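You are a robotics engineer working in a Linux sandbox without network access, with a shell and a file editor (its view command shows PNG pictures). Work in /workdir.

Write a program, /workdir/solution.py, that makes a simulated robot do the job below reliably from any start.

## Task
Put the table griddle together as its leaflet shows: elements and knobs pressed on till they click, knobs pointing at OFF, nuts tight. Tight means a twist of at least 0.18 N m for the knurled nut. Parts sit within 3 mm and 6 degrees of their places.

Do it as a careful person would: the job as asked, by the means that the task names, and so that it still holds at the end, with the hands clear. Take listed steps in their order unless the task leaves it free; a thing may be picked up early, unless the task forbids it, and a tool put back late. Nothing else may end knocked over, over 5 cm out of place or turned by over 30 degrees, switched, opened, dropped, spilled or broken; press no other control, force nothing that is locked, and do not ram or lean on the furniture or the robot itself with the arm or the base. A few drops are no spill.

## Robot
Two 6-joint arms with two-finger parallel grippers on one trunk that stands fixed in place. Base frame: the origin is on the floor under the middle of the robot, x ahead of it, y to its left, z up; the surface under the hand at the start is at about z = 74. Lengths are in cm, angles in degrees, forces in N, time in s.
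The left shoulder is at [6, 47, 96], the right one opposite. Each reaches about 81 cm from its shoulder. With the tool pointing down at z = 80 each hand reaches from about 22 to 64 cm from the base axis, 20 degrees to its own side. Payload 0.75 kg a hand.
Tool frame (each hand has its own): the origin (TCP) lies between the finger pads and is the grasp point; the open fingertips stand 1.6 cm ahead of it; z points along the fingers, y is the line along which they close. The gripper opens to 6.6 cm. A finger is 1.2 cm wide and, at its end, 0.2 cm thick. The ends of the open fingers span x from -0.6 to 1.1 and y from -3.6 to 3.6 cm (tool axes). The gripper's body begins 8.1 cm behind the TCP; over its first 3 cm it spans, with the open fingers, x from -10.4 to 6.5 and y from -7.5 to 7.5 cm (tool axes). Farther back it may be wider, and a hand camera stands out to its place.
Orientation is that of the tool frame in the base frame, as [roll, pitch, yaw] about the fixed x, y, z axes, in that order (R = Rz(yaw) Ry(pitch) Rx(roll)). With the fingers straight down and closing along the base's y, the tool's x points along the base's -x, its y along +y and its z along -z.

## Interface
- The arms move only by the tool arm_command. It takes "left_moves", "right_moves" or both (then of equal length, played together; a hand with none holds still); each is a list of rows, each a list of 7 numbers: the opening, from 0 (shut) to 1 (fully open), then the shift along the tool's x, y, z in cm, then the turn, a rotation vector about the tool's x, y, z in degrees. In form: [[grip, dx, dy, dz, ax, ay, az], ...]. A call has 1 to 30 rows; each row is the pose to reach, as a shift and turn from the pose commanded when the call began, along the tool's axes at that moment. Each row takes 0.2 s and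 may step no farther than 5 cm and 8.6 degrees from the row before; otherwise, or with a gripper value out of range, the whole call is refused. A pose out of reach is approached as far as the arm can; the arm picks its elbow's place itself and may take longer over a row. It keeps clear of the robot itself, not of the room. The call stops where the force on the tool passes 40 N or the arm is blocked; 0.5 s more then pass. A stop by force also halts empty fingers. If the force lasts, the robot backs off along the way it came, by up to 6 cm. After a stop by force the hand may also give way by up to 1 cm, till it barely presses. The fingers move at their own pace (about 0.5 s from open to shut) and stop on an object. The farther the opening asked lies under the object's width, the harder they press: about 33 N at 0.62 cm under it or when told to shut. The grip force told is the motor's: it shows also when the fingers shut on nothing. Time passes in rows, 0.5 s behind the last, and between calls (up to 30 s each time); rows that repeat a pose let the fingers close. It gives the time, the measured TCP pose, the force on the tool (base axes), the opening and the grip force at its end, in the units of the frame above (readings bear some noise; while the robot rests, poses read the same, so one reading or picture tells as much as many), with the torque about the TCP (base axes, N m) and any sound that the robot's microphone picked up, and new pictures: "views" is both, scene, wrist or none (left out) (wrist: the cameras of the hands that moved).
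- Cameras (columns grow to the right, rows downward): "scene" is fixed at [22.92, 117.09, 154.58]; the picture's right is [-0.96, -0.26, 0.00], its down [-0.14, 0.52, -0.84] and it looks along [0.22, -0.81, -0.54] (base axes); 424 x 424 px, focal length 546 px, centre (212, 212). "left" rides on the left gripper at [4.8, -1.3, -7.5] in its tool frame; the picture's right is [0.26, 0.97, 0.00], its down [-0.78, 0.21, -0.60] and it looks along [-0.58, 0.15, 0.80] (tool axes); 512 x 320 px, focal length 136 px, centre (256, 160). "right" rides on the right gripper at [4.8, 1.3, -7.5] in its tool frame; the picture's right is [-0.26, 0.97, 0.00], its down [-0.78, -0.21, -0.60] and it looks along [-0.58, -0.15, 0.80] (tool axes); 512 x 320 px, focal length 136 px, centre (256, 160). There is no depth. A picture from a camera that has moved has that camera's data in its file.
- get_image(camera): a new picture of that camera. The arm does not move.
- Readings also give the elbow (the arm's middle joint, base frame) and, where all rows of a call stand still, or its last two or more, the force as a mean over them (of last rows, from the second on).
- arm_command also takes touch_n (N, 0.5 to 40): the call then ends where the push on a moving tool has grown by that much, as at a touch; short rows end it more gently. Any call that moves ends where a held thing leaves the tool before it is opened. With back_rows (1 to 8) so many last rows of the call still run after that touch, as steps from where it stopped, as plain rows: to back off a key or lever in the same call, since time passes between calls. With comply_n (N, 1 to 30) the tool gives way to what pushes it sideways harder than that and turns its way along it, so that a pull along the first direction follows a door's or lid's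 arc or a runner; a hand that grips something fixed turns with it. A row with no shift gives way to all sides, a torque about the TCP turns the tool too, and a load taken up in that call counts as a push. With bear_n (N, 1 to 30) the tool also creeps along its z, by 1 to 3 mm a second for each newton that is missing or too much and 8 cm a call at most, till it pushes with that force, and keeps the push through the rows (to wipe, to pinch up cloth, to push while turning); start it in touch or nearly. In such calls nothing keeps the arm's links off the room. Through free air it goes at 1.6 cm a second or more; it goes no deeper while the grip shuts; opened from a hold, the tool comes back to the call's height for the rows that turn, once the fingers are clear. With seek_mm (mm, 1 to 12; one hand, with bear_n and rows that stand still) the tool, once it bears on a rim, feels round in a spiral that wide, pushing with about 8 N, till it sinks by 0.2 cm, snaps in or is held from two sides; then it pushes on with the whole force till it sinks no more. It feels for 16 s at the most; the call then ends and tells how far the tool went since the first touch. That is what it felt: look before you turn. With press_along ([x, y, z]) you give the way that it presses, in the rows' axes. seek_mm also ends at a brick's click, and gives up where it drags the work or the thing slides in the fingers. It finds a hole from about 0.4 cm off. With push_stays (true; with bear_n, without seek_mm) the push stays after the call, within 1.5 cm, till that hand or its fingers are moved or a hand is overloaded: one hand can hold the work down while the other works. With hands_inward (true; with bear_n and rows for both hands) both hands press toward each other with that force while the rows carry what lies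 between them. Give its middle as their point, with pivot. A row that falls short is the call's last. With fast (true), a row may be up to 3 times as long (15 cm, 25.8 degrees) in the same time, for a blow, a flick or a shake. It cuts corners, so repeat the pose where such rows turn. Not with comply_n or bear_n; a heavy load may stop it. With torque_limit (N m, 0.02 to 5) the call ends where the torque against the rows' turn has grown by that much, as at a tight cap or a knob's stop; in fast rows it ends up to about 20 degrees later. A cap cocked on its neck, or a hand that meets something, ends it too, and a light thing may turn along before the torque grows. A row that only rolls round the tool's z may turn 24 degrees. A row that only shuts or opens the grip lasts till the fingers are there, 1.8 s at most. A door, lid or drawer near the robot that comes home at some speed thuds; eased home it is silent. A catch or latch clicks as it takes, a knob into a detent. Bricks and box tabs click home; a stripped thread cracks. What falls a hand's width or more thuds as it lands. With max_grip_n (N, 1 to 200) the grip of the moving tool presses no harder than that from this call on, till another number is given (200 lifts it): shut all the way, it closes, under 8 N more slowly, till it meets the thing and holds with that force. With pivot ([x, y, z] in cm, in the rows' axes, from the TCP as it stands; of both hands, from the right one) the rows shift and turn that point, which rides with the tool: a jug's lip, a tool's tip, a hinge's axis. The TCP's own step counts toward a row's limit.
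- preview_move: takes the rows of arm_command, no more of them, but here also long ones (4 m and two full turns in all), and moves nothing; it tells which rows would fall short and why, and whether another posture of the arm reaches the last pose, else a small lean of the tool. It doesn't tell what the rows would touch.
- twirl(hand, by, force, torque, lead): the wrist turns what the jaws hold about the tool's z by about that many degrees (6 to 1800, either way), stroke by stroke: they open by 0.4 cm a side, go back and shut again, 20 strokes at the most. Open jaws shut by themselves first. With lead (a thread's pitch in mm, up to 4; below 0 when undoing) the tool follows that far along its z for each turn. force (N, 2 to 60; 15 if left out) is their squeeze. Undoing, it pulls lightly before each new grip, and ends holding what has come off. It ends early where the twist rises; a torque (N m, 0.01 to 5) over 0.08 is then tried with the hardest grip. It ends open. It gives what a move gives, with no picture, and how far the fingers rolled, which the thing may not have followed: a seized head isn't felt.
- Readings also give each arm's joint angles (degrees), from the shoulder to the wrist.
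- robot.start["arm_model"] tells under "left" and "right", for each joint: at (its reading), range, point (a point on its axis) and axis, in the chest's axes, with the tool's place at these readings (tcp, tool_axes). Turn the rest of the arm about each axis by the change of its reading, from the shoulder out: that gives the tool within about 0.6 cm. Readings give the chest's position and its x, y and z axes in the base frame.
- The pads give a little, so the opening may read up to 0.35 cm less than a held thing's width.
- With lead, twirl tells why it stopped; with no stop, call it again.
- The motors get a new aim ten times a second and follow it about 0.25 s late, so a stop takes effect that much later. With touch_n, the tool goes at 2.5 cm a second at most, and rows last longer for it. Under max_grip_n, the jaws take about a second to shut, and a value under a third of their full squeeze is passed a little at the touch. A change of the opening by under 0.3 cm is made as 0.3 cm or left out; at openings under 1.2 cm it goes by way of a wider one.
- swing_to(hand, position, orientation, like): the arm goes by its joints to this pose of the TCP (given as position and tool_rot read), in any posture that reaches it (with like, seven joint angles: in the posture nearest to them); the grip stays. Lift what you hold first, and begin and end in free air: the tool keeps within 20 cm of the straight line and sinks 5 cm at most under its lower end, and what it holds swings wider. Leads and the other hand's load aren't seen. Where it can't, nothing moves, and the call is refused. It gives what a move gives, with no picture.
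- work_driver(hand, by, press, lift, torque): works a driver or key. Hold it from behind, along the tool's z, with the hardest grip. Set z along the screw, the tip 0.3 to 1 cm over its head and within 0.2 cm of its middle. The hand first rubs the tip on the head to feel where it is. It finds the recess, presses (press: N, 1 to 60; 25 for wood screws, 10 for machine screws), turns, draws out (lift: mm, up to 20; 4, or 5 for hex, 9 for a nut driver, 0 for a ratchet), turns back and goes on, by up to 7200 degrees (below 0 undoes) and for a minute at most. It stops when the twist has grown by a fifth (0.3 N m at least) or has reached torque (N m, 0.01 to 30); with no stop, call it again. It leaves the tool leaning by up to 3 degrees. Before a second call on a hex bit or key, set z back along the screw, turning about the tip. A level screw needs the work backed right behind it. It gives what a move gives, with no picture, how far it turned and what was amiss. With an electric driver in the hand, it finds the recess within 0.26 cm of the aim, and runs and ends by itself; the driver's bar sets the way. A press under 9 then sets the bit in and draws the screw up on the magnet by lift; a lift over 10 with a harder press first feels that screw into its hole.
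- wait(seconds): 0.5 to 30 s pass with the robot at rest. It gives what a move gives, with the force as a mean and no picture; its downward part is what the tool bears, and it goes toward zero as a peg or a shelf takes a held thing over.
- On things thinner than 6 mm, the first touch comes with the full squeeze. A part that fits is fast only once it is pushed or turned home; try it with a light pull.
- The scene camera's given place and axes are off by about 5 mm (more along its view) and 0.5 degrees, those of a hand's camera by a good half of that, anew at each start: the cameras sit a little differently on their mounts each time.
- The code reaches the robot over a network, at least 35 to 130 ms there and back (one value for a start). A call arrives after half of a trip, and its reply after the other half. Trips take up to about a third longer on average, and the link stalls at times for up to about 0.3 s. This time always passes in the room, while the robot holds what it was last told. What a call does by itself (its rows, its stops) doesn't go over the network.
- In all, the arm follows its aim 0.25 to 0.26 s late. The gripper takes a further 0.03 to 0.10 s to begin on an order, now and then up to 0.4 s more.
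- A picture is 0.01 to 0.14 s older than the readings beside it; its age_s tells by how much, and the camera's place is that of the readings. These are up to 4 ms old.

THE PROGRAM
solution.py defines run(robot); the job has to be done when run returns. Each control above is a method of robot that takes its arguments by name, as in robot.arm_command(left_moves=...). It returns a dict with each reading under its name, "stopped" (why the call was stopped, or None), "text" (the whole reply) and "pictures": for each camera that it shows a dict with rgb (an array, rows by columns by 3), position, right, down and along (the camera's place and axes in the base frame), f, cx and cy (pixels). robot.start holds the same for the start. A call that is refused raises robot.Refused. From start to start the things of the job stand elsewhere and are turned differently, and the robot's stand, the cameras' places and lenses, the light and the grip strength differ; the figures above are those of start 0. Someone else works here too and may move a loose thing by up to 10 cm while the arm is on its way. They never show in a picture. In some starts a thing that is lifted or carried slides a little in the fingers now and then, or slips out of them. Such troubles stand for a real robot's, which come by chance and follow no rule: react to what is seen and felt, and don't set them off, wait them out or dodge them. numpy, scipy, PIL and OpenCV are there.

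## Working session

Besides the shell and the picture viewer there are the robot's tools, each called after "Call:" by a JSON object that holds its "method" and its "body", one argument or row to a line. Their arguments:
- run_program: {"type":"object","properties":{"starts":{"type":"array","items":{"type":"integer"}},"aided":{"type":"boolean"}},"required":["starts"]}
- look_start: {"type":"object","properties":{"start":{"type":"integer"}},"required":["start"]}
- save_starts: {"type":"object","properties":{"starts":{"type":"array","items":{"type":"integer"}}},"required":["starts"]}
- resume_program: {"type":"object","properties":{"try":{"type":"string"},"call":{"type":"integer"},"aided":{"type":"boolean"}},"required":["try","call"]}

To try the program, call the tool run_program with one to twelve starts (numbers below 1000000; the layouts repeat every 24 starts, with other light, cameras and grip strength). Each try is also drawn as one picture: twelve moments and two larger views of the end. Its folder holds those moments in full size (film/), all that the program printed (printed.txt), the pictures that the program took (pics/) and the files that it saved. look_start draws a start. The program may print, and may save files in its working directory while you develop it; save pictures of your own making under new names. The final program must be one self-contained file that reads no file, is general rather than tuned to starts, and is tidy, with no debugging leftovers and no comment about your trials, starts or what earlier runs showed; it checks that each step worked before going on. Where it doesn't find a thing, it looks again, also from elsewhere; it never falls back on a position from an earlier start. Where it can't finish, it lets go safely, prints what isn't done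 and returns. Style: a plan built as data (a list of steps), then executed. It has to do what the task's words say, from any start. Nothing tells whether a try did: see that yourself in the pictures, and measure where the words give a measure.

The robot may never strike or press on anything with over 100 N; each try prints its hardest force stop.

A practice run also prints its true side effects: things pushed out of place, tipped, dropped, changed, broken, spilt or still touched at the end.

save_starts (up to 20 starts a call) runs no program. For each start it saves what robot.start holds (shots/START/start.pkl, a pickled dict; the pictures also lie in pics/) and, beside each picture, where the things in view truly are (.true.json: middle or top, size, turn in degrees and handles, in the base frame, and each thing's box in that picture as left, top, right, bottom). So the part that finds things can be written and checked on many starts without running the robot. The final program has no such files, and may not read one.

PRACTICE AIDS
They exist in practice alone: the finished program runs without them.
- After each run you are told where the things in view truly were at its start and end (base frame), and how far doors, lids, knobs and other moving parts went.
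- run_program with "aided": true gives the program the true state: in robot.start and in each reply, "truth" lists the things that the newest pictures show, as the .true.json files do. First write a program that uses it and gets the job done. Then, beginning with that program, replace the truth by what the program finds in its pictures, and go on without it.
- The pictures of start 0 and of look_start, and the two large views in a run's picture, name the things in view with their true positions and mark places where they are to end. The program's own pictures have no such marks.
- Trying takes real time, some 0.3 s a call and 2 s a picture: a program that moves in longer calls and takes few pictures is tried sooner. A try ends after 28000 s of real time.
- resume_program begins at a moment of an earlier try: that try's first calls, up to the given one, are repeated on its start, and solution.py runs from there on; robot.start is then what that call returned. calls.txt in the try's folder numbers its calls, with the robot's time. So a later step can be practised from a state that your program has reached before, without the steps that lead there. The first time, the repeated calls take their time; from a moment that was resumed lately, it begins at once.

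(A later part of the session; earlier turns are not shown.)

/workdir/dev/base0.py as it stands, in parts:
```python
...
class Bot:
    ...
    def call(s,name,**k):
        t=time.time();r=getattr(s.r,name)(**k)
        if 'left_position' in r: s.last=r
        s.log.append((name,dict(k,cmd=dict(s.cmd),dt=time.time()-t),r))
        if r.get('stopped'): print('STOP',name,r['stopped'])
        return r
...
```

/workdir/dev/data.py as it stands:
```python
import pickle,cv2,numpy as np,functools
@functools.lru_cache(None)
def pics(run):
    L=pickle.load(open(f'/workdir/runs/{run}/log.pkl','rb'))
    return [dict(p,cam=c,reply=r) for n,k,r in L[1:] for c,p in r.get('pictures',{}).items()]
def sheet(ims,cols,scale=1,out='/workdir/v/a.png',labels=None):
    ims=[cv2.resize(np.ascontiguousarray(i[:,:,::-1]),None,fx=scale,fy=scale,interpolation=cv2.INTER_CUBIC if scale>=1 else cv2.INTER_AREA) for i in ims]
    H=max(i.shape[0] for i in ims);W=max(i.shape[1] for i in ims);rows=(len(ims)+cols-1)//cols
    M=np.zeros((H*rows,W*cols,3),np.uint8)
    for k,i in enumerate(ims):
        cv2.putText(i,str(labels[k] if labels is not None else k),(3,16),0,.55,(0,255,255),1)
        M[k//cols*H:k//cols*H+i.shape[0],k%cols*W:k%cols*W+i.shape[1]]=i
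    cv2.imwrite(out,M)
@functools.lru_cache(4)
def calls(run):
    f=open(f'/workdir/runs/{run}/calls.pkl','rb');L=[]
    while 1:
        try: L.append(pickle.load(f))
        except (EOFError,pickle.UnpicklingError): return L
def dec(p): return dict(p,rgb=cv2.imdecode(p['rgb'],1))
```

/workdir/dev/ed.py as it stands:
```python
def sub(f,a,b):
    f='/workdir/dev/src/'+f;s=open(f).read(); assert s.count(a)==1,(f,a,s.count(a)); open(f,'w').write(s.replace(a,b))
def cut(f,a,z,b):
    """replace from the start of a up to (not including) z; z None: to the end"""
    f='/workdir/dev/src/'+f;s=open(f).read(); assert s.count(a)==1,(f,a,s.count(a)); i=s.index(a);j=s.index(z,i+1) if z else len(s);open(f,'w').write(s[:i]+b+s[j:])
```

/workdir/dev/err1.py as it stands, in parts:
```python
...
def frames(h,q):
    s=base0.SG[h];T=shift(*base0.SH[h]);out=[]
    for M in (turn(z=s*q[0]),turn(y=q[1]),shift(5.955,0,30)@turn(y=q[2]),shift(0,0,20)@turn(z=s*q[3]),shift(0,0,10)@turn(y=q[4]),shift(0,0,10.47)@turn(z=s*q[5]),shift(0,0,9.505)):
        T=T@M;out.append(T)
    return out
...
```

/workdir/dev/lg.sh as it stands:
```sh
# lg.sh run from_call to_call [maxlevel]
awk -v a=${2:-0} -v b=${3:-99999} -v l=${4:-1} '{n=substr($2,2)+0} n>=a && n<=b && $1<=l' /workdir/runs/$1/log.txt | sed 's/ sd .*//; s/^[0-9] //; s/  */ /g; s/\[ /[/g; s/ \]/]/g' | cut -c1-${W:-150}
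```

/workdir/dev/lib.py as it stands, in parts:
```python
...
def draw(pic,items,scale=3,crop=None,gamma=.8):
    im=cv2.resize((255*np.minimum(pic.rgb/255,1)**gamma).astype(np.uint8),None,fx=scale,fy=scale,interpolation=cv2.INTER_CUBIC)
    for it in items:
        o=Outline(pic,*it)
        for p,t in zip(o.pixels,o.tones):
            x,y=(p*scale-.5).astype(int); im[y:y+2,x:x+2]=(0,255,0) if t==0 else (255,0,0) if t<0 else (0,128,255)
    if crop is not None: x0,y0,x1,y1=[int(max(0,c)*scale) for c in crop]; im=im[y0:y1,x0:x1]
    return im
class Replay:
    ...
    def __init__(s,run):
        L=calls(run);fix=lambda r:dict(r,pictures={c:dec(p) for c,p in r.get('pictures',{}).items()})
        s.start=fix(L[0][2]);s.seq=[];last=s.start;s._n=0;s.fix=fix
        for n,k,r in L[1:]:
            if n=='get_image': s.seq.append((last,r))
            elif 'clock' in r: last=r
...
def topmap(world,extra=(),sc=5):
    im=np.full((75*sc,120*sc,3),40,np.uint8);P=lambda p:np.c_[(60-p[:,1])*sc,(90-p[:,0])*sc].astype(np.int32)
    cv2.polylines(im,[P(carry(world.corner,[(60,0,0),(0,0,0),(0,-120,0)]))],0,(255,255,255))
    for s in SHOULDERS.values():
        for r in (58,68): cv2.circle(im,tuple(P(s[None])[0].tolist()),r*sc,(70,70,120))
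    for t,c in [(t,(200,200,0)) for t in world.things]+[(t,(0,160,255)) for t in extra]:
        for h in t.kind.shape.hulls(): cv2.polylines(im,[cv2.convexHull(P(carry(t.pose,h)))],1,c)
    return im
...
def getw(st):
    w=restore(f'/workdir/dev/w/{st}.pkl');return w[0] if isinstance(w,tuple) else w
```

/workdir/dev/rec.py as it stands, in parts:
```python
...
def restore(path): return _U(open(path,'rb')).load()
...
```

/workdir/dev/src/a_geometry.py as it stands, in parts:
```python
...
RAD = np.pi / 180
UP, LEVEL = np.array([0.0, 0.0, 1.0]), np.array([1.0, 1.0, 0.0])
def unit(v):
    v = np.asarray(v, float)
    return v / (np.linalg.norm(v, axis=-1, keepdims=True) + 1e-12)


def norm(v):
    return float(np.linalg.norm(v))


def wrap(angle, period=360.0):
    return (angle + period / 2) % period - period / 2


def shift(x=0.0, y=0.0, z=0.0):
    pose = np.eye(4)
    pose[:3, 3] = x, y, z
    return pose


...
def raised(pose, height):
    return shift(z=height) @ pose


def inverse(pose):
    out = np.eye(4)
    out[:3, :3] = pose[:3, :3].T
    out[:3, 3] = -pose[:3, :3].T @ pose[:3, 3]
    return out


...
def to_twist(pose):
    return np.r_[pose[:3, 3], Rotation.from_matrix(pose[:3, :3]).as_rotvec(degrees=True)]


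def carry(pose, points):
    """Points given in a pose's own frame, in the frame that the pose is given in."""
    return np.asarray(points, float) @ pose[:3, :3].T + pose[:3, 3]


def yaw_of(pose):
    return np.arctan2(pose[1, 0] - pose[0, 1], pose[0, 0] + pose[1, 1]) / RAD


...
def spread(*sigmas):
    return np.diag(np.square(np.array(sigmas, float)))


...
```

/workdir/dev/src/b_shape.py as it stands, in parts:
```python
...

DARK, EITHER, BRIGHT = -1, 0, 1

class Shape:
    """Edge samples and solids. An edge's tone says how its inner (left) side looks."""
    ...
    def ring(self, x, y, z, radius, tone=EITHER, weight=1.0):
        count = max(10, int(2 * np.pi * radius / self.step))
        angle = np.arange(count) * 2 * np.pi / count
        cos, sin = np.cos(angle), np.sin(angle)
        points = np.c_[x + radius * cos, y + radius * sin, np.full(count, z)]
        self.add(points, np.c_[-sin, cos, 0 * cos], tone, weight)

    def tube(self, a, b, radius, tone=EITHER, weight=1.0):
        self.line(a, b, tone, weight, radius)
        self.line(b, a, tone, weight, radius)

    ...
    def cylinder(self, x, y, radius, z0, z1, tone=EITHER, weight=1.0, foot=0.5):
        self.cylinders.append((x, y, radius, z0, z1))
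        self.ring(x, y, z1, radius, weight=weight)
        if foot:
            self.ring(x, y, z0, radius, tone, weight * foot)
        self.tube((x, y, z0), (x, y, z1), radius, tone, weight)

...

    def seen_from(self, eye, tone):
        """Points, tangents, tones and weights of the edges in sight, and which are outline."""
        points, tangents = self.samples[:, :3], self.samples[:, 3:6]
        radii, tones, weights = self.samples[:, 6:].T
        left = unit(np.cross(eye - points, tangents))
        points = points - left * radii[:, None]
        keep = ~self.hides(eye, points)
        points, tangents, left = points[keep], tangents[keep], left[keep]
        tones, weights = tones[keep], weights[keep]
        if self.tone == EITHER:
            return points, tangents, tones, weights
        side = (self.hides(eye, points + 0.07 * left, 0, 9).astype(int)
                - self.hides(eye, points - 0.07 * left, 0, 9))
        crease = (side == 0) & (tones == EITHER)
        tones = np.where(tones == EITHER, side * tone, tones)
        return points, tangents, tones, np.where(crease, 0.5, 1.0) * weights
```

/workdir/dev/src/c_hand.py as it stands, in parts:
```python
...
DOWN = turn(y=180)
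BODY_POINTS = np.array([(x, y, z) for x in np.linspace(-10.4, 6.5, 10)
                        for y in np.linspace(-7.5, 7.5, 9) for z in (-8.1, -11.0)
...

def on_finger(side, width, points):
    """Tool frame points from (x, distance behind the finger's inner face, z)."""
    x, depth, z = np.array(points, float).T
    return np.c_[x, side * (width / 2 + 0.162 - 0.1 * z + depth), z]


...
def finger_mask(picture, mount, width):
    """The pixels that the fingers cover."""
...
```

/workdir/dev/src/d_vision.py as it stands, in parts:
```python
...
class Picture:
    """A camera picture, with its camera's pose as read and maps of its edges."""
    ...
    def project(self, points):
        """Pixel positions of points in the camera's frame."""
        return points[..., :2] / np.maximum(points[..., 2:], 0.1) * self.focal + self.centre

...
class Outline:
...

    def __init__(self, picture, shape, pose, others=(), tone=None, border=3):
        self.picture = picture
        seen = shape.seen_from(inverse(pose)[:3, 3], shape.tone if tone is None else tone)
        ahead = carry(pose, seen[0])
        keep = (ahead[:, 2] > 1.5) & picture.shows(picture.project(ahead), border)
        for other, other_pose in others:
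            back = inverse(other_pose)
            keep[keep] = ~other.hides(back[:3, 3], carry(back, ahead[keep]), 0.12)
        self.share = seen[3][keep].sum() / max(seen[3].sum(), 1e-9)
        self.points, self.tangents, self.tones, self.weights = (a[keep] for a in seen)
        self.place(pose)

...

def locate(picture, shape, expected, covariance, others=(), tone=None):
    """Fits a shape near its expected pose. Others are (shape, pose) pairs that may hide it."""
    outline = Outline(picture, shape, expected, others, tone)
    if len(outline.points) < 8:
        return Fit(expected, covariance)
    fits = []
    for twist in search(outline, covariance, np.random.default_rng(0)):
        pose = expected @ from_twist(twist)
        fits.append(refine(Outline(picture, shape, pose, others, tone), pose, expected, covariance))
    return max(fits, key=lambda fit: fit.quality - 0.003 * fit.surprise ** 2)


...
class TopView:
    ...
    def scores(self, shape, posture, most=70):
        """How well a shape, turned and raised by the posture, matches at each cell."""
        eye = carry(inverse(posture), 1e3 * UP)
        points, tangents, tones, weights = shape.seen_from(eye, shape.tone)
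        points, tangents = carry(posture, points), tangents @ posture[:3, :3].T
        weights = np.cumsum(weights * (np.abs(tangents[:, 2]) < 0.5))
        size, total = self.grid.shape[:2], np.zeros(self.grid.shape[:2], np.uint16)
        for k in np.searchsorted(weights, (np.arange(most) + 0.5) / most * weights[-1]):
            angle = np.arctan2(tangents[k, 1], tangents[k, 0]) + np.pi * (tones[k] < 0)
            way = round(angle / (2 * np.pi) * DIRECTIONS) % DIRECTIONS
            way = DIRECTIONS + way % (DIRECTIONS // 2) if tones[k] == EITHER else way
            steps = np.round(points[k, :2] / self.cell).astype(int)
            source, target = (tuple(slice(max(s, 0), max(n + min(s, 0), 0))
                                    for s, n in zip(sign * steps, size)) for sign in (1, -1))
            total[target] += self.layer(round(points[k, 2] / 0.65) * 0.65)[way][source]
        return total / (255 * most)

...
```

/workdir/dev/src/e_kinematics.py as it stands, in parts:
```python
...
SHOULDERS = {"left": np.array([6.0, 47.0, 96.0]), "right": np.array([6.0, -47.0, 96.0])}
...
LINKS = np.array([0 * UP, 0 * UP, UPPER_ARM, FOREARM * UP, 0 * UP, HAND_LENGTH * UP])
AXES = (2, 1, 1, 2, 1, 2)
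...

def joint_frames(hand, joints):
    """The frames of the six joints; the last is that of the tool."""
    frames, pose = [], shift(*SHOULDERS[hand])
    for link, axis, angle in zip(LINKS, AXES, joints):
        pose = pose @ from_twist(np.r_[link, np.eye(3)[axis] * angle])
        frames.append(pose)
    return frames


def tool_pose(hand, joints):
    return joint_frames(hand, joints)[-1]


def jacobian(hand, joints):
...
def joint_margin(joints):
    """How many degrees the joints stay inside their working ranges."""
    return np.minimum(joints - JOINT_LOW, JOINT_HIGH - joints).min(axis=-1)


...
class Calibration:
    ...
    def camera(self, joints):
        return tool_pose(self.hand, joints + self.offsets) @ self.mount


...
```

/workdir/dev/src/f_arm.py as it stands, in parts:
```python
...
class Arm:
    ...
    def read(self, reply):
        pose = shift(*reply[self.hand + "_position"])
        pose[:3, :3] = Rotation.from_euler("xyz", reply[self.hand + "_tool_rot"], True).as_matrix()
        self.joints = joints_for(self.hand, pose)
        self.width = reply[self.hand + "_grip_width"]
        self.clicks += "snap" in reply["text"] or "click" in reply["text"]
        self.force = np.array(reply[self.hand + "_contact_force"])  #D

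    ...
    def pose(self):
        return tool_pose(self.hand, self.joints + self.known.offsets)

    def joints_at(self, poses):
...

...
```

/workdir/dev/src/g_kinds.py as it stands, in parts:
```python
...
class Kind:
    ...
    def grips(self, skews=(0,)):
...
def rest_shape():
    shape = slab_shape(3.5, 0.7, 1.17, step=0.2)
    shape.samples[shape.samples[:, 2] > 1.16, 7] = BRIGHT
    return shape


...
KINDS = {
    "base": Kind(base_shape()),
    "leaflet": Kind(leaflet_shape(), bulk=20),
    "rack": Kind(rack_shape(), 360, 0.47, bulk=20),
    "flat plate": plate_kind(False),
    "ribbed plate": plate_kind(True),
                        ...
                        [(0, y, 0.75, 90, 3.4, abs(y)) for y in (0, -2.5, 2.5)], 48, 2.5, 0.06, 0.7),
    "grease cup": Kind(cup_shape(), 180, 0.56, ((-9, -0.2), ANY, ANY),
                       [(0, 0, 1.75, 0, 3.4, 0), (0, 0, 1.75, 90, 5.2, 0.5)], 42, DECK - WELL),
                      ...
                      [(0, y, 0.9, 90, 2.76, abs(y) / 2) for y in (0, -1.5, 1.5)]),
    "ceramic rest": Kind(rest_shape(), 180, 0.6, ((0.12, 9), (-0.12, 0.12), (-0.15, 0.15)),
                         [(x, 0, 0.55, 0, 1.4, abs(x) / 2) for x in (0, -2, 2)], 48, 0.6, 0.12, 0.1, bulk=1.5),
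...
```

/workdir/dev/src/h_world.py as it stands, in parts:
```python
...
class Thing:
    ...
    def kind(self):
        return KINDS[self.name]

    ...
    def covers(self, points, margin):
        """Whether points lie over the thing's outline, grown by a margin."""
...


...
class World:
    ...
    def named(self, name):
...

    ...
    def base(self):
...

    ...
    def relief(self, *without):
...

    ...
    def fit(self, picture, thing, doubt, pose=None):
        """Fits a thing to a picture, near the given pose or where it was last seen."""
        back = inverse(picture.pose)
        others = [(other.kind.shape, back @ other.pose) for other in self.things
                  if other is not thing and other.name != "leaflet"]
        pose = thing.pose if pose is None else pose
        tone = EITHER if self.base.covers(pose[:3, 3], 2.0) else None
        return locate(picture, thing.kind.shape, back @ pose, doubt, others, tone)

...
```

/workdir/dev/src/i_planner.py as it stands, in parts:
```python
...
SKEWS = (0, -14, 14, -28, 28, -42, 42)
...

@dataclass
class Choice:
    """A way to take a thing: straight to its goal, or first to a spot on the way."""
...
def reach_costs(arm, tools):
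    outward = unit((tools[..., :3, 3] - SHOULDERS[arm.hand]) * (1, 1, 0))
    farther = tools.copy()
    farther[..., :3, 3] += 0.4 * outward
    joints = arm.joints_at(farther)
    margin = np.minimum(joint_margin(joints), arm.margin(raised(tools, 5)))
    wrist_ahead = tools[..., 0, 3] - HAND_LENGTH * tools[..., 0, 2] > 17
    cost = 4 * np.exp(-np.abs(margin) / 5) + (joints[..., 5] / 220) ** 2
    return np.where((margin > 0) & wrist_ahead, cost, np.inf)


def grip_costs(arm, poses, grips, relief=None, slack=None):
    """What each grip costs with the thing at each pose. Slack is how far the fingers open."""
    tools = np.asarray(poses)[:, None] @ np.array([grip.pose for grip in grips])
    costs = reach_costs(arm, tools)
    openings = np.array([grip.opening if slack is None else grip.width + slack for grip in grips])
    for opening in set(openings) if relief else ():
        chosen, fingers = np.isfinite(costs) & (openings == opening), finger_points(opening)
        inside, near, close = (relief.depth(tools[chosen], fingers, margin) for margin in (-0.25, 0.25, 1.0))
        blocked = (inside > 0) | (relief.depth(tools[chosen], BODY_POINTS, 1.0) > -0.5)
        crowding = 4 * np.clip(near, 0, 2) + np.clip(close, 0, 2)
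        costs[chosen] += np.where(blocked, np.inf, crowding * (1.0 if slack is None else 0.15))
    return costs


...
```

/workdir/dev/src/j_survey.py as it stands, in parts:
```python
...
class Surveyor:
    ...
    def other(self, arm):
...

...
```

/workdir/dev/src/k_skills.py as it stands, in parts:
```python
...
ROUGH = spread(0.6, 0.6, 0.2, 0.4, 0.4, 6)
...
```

```bash
cd /workdir/dev; cat > t.py <<'E'
from lib import *
for run,name,old,new in (('023_start17','ceramic rest',(60.6,-18.2),(60.3,-9.1)),('023_start2','grease cup',(30,-17.3),(36.9,-15.8))):
    w=restore(f'../runs/{run}/state_1.pkl')[0];t=min(w.world.named(name),key=lambda t:norm(t.pose[:2,3]-old));s=''
    for nm,k,r in calls(run):
        if r['n']>(150 if '17' in run else 76): break
        if 'left_position' in r:
            for a in w.arms: a.read(r)
            d=min(norm((a.pose-t.pose)[:3,3]) for a in w.arms)
        if nm=='get_image' and k['camera']!='scene':
            a=w.arms[k['camera']=='right'];p=Picture(dec(r['pictures'][a.hand]));p.pose=a.known.camera(a.joints);p.covered=finger_mask(p,a.known.mount,a.width)
            f=w.world.fit(p,t,ROUGH);g=w.world.fit(p,t,ROUGH,shift(*np.subtract(new,old))@t.pose)
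            if f.share>.7 and norm(f.pose[:3,3])<40: s+=f" {r['n']}(d{d:.0f}):{f.quality:.1f}/{g.quality:.1f}"
    print(run,s)
E
timeout 280 python t.py; W=100 sh lg.sh 023_start17 0 150 0
```

```text
023_start17  12(d28):0.7/0.0 23(d21):0.7/0.1 29(d19):0.9/0.1 31(d22):0.9/0.1 37(d31):0.8/0.2 39(d32):0.8/0.0
023_start2  8(d29):0.7/0.1 16(d27):0.8/0.1 30(d22):0.8/0.1 32(d24):0.8/0.1 36(d27):0.8/0.2 61(d29):0.8/0.1 74(d8):0.1/0.8 76(d17):0.2/0.7
[74 96s] == step 1 cpu 24.24
[74 96s] pick grease cup right [34.01 -5.66 73.64] lean 6.0 skew 0 [59.15 44.53 78.52 -8.48 57.2 110
[83 140s] set down grease cup [61.4 -30.8 74.] -9.7
[91 154s] pick pin block left [30.38 3.15 74.07] lean 0.0 skew 0 [-60.27 42.99 82.6 1.35 55.49 29.79
[100 172s] set down pin block [53. 49.6 74.] 103.14
[109 189s] pick knob left [28.35 11.77 73.88] lean 6.0 skew 0 [-60.86 33.5 101.63 9.13 48.41 62.01]
[117 203s] set down knob [26.6 28. 74.] -147.61
[125 215s] pick knob left [35.95 15.14 73.97] lean 6.0 skew 0 [-47.47 32.34 103.56 3.73 39.32 -15.86
[133 226s] set down knob [61.4 30.4 74.] -82.49
[141 241s] pick lock pin left [34.42 1.61 74.] lean 0.0 skew 0 [-58.15 50.34 65.7 1.46 64.95 21.65]
[149 254s] set down lock pin [25.4 16. 74.] 23.5
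```

```bash
cd /workdir/dev; for s in 2 10 16 17; do cp ../runs/023_start$s/state_1.pkl w/$s.pkl; done; cat > e.py <<'E'
from ed import *
cut('e_kinematics.py','    frames, pose = [], shift','def tool_pose','''    frames, pose = [], shift(*SHOULDERS[hand])
    for link, axis, angle in zip(LINKS, AXES, np.moveaxis(joints, -1, 0) * RAD):
        step, a, b = np.tile(shift(*link), (*angle.shape, 1, 1)), (axis + 1) % 3, (axis + 2) % 3
        step[..., a, a] = step[..., b, b] = np.cos(angle)
        step[..., b, a], step[..., a, b] = np.sin(angle), -np.sin(angle)
        pose = pose @ step
        frames.append(pose)
    return frames


''')
sub('e_kinematics.py','''@dataclass
class Calibration''','''def trunk_gap(hand, joints):
    """How far the hand stays from the beam that carries the arms."""
    tools = tool_pose(hand, joints)
    balls = HAND_BALLS[:, :3] @ np.swapaxes(tools[..., :3, :3], -1, -2) + tools[..., None, :3, 3]
    outside = np.maximum(balls[..., ::2] - TRUNK_EDGE, 0)
    return (np.linalg.norm(outside, axis=-1) - HAND_BALLS[:, 3]).min(axis=-1)


@dataclass
class Calibration''')
sub('e_kinematics.py','''172.0])


def joint_frames''','''172.0])
TRUNK_EDGE = np.array([16.3, 82.9])
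HAND_BALLS = np.array([(x, side * y, z, radius) for side in (-1, 1) for x, y, z, radius in (
    (0.1, 3.1, -1, 3.4), (0.15, 3.9, -5.3, 4.5), (-0.2, 4.8, -8.5, 4.6), (-10.1, 1.4, -11.6, 2.6),
    (6.1, 0.6, -8.6, 1.7), (0, 2, -20, 5))])


def joint_frames''')
cut('i_planner.py','    outward = unit(','def grip_costs','''    farther = tools.copy()
    farther[..., :3, 3] += 0.4 * unit((tools[..., :3, 3] - SHOULDERS[arm.hand]) * LEVEL)
    joints = arm.joints_at(farther)
    margin = np.minimum(joint_margin(joints), arm.margin(raised(tools, 5)))
    near = (margin > 0) & (tools[..., 0, 3] - 12 * tools[..., 0, 2] < 32)
    margin[near] = np.minimum(margin[near], 12 * (trunk_gap(arm.hand, joints[near]) - 0.9))
    cost = 4 * np.exp(-np.abs(margin) / 5) + (joints[..., 5] / 220) ** 2
    return np.where(margin > 0, cost, np.inf)


''')
E
python e.py; cat > t.py <<'E'
from lib import *
ims=[]
for st in (8,14,17):
    w=getw(st)
    if st==17:
        w=restore('../runs/023_start17/state_3.pkl')[0];t=[t for t in w.world.named('ceramic rest') if t.seat is None][0];t.pose=shift(-.3,9.1)@t.pose
    for t in w.world.named('ceramic rest'):
        for sk in (SKEWS,(-56,56),(-70,70)):
            g=t.kind.grips(sk);a=w.arms[1];d=t.pose[:3,3]-SHOULDERS['right']
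            print(st,t.pose[:2,3],'r %.1f rel %.0f'%(norm(d[:2]),wrap(yaw_of(t.pose)-np.arctan2(d[1],d[0])/RAD,180)),sk[-1],[round(grip_costs(a,[t.pose],g,r).min(),1) for a in w.arms for r in (None,w.world.relief(t))])
    ims.append(topmap(w.world,sc=4))
sheet(ims,3)
E
python t.py | sed 's/np.float64//g'
```

```text
8 [ 75.15 -38.92] r 69.6 rel -47 42 [(inf), (inf), (0.6), (inf)]
8 [ 75.15 -38.92] r 69.6 rel -47 56 [(inf), (inf), (0.6), (inf)]
8 [ 75.15 -38.92] r 69.6 rel -47 70 [(inf), (inf), (0.9), (inf)]
8 [ 67.87 -32.72] r 63.5 rel 6 42 [(inf), (inf), (0.1), (0.2)]
8 [ 67.87 -32.72] r 63.5 rel 6 56 [(inf), (inf), (0.5), (0.8)]
8 [ 67.87 -32.72] r 63.5 rel 6 70 [(inf), (inf), (1.8), (2.3)]
14 [ 62.18 -25.9 ] r 60.0 rel -52 42 [(inf), (inf), (0.1), (0.1)]
14 [ 62.18 -25.9 ] r 60.0 rel -52 56 [(inf), (inf), (0.1), (0.7)]
14 [ 62.18 -25.9 ] r 60.0 rel -52 70 [(inf), (inf), (0.1), (0.5)]
14 [ 69.08 -19.36] r 68.9 rel -29 42 [(inf), (inf), (0.5), (0.5)]
14 [ 69.08 -19.36] r 68.9 rel -29 56 [(inf), (inf), (0.8), (0.8)]
14 [ 69.08 -19.36] r 68.9 rel -29 70 [(inf), (inf), (2.1), (2.1)]
17 [36.98  9.24] r 64.2 rel 59 42 [(0.0), (inf), (0.2), (inf)]
17 [36.98  9.24] r 64.2 rel 59 56 [(0.1), (inf), (0.1), (inf)]
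17 [36.98  9.24] r 64.2 rel 59 70 [(0.1), (8.4), (0.1), (inf)]
17 [59.77 -0.38] r 71.2 rel -81 42 [(1.0), (inf), (inf), (inf)]
17 [59.77 -0.38] r 71.2 rel -81 56 [(inf), (inf), (3.9), (inf)]
17 [59.77 -0.38] r 71.2 rel -81 70 [(inf), (inf), (1.6), (inf)]
```

View /workdir/v/a.png

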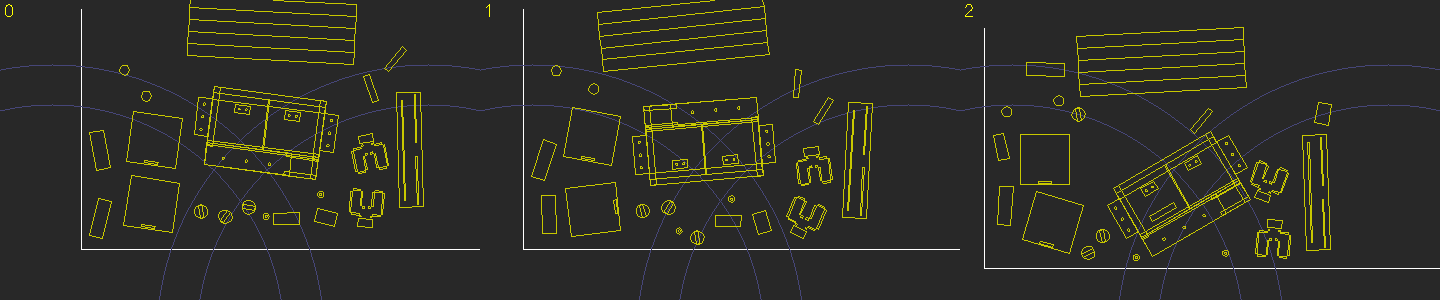

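```bash
cd /workdir/dev; cat > t.py <<'E'
from lib import *
P=np.array([(x,y,z) for x in np.linspace(-10.4,6.5,10) for y in np.linspace(-7.5,7.5,9) for z in (-8.1,) if abs(x)<3.5 or abs(y)<4])
ims=[]
for run in ('023_start2','023_start17'):
    L=calls(run);w=restore(f'../runs/{run}/state_1.pkl')[0];r=L[0][2]
    for a in w.arms: a.read(r)
    for c in ('left','right'):
        a=w.arms[c=='left'];b=w.other(a);p=Picture(dec(r['pictures'][c]));im=draw(p,[],2,gamma=.5)
        for q in p.project(carry(inverse(b.known.camera(b.joints))@a.pose,P)): cv2.circle(im,tuple((q*2).astype(int).tolist()),2,(0,255,0),-1)
        ims.append(im[:,:400] if c=='left' else im[:,-400:]);ims.append(im[:,:400] if c!='left' else im[:,-400:])
    p=Picture(dec(r['pictures']['scene']));im=draw(p,[],5,gamma=.5)
    for a in w.arms:
        px=p.project(carry(inverse(p.pose)@a.pose,P))*5
        for q in px: cv2.circle(im,tuple(q.astype(int).tolist()),1,(0,255,0),-1)
        x,y=px.mean(0).astype(int);ims.append(im[max(y-220,0):y+180,max(x-200,0):x+200])
sheet([ims[k] for k in (4,5,10,11)],4)
E
python t.py
```

```text
(no output)
```

View /workdir/v/a.png

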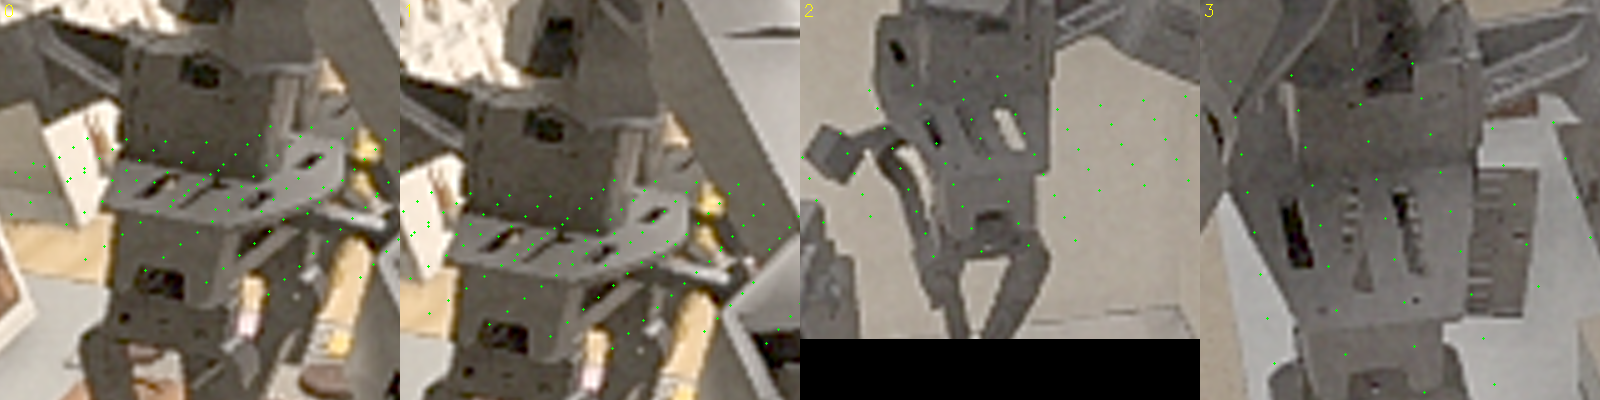

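```bash
cd /workdir/dev; cat > e.py <<'E'
from ed import *
cut('c_hand.py','BODY_POINTS = ','def on_finger','''BODY_POINTS = np.array([(x, y, z + min(x + 4, 0) / 5) for x in np.linspace(-10.9, 6.5, 11)
                        for y in np.linspace(-7.5, 7.5, 10) for z in (-8.1, -12.0)
                        if (abs(x) < 4 or abs(y) < 3) and (z > -9 or not -10 < x < 6)])


''')
sub('b_shape.py','DARK, EITHER, BRIGHT = -1, 0, 1','DARK, EITHER, BRIGHT, LIT = -1, 0, 1, 2  # lit is bright, except in the shade')
cut('b_shape.py','    def seen_from','        points, tangents = self.samples[:, :3]','''    def seen_from(self, eye, shaded=False):
        """Points, tangents, tones and weights of the edges in sight."""
''')
sub('b_shape.py','''        tones, weights = tones[keep], weights[keep]
''','''        tones, weights = np.where(tones == LIT, not shaded, tones)[keep], weights[keep]
''')
sub('b_shape.py','side * tone, tones)','side * (EITHER if shaded else self.tone), tones)')
sub('g_kinds.py','7] = BRIGHT','7] = LIT')
sub('d_vision.py','others=(), tone=None, border=3)','others=(), shaded=False)')
sub('d_vision.py','shape.tone if tone is None else tone)','shaded)')
sub('d_vision.py','picture.project(ahead), border)','picture.project(ahead))')
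sub('d_vision.py','covariance, others=(), tone=None)','covariance, others=(), shaded=False)')
sub('d_vision.py','expected, others, tone)','expected, others, shaded)')
sub('d_vision.py','pose, others, tone)','pose, others, shaded)')
sub('d_vision.py','shape.seen_from(eye, shape.tone)','shape.seen_from(eye)')
sub('h_world.py','''        tone = EITHER if self.base.covers(pose[:3, 3], 2.0) else None
        return locate(picture, thing.kind.shape, back @ pose, doubt, others, tone)''','''        shaded = thing.level is None or self.base.covers(pose[:3, 3], 2.0)
        return locate(picture, thing.kind.shape, back @ pose, doubt, others, shaded)''')
E
python e.py; cat > refit.py <<'E'
from lib import *
import sys
def records(runs,name):
    for run in sorted(os.path.basename(p) for a in runs for p in glob.glob(f'../runs/{a}*')):
        L=calls(run);P={r['n']:r for n,k,r in L if n=='get_image'}
        for nm,k,r in L:
            if nm=='data:fit' and k['name']==name and 'doubt' in k:
                p=Picture(dec(P[k['n']]['pictures'][k['hand']]));i=int(k['hand']=='right');p.pose=k['cam'];p.covered=finger_mask(p,k['mount'][i],k['width'][i])
                w=World();w.things=[Thing(*o) for o in k['others']];k['run']=run;k['inhand']=k['doubt'][4,4]>2
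                t=Thing(name,p.pose@k['expected'],level=None if k['inhand'] else 74)
                w.things.insert(0 if name=='base' else 99,t)
                yield p,w,t,k
E
cat > t.py <<'E'
from refit import *
R=list(records(['023'],'lock pin'))
for rt,rf,rs in ((.78,.78,.78),(.7,.7,.75),(.68,.74,.74),(.66,.66,.7),(.7,.64,.7),(.72,.72,.72)):
    s=Shape(step=.15);s.cylinders.append((0,0,min(rt,rf,rs),1.85,3.07));s.ring(0,0,3.07,rt);s.ring(0,0,1.85,rf);s.tube((0,0,1.9),(0,0,3),rs);s.cylinder(0,0,.27,.1,1.85,weight=.4)
    KINDS['lock pin'].shape=s;o={0:[],1:[]}
    for p,w,t,k in R:
        f=w.fit(p,t,k['doubt']*0+spread(.2,.2,.3,1,1,1));o[int(k['inhand'])].append(np.r_[f.quality,to_twist(inverse(t.pose)@p.pose@f.pose)[2]])
    print(rt,rf,rs,[(len(v),np.mean(v,0),np.std(v,0)) for v in o.values()])
for name in ('knurled nut','knob','ceramic rest','grease cup','side handle','heating element','flat plate'):
    o={0:[],1:[]}
    for p,w,t,k in records(['023'],name):
        f=w.fit(p,t,spread(.2,.2,.3,1,2,3));o[int(k['inhand'])].append(np.r_[f.quality,to_twist(inverse(t.pose)@p.pose@f.pose)[2]])
    print(name,[(len(v),np.mean(v,0),np.std(v,0),np.min(v,0)[0].round(2)) for v in o.values()])
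E
timeout 280 python t.py | sed 's/array//g; s/np.float64//g'
```

```text
0.78 0.78 0.78 [(48, ([ 0.62, -0.29]), ([0.09, 0.43])), (8, ([0.63, 0.1 ]), ([0.04, 0.1 ]))]
0.7 0.7 0.75 [(48, ([0.58, 0.22]), ([0.08, 0.46])), (8, ([0.59, 0.6 ]), ([0.04, 0.06]))]
0.68 0.74 0.74 [(48, ([0.59, 0.19]), ([0.07, 0.41])), (8, ([0.6 , 0.51]), ([0.05, 0.07]))]
0.66 0.66 0.7 [(48, ([0.57, 0.42]), ([0.07, 0.48])), (8, ([0.53, 0.65]), ([0.04, 0.24]))]
0.7 0.64 0.7 [(48, ([0.58, 0.28]), ([0.08, 0.55])), (8, ([0.56, 0.67]), ([0.05, 0.27]))]
0.72 0.72 0.72 [(48, ([0.6 , 0.12]), ([0.08, 0.48])), (8, ([0.6 , 0.48]), ([0.03, 0.06]))]
knurled nut [(2, ([ 0.6 , -0.16]), ([0. , 0.1]), (0.59)), (3, ([ 0.75, -0.22]), ([0.06, 0.03]), (0.66))]
knob [(53, ([ 0.78, -0.02]), ([0.04, 0.08]), (0.72)), (2, ([ 0.81, -0.04]), ([0.03, 0.02]), (0.77))]
ceramic rest [(42, ([ 0.8 , -0.13]), ([0.12, 0.07]), (0.1)), (57, ([0.75, 0.  ]), ([0.06, 0.05]), (0.6))]
grease cup [(15, ([ 0.75, -0.1 ]), ([0.19, 0.11]), (0.06)), (6, ([0.79, 0.  ]), ([0.04, 0.01]), (0.74))]
numpy/_core/fromnumeric.py:3860: RuntimeWarning: Mean of empty slice.
  return _methods._mean(a, axis=axis, dtype=dtype,
numpy/_core/_methods.py:144: RuntimeWarning: invalid value encountered in scalar divide
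  ret = ret.dtype.type(ret / rcount)
numpy/_core/_methods.py:222: RuntimeWarning: Degrees of freedom <= 0 for slice
  ret = _var(a, axis=axis, dtype=dtype, out=out, ddof=ddof,
numpy/_core/_methods.py:180: RuntimeWarning: invalid value encountered in divide
  arrmean = um.true_divide(arrmean, div, out=arrmean,
numpy/_core/_methods.py:214: RuntimeWarning: invalid value encountered in scalar divide
  ret = ret.dtype.type(ret / rcount)
Traceback (most recent call last):
  File "/workdir/dev/t.py", line 13, in <module>
    print(name,[(len(v),np.mean(v,0),np.std(v,0),np.min(v,0)[0].round(2)) for v in o.values()])
                                                 ~~~~~~^^^^^
ValueError: zero-size array to reduction operation minimum which has no identity
```

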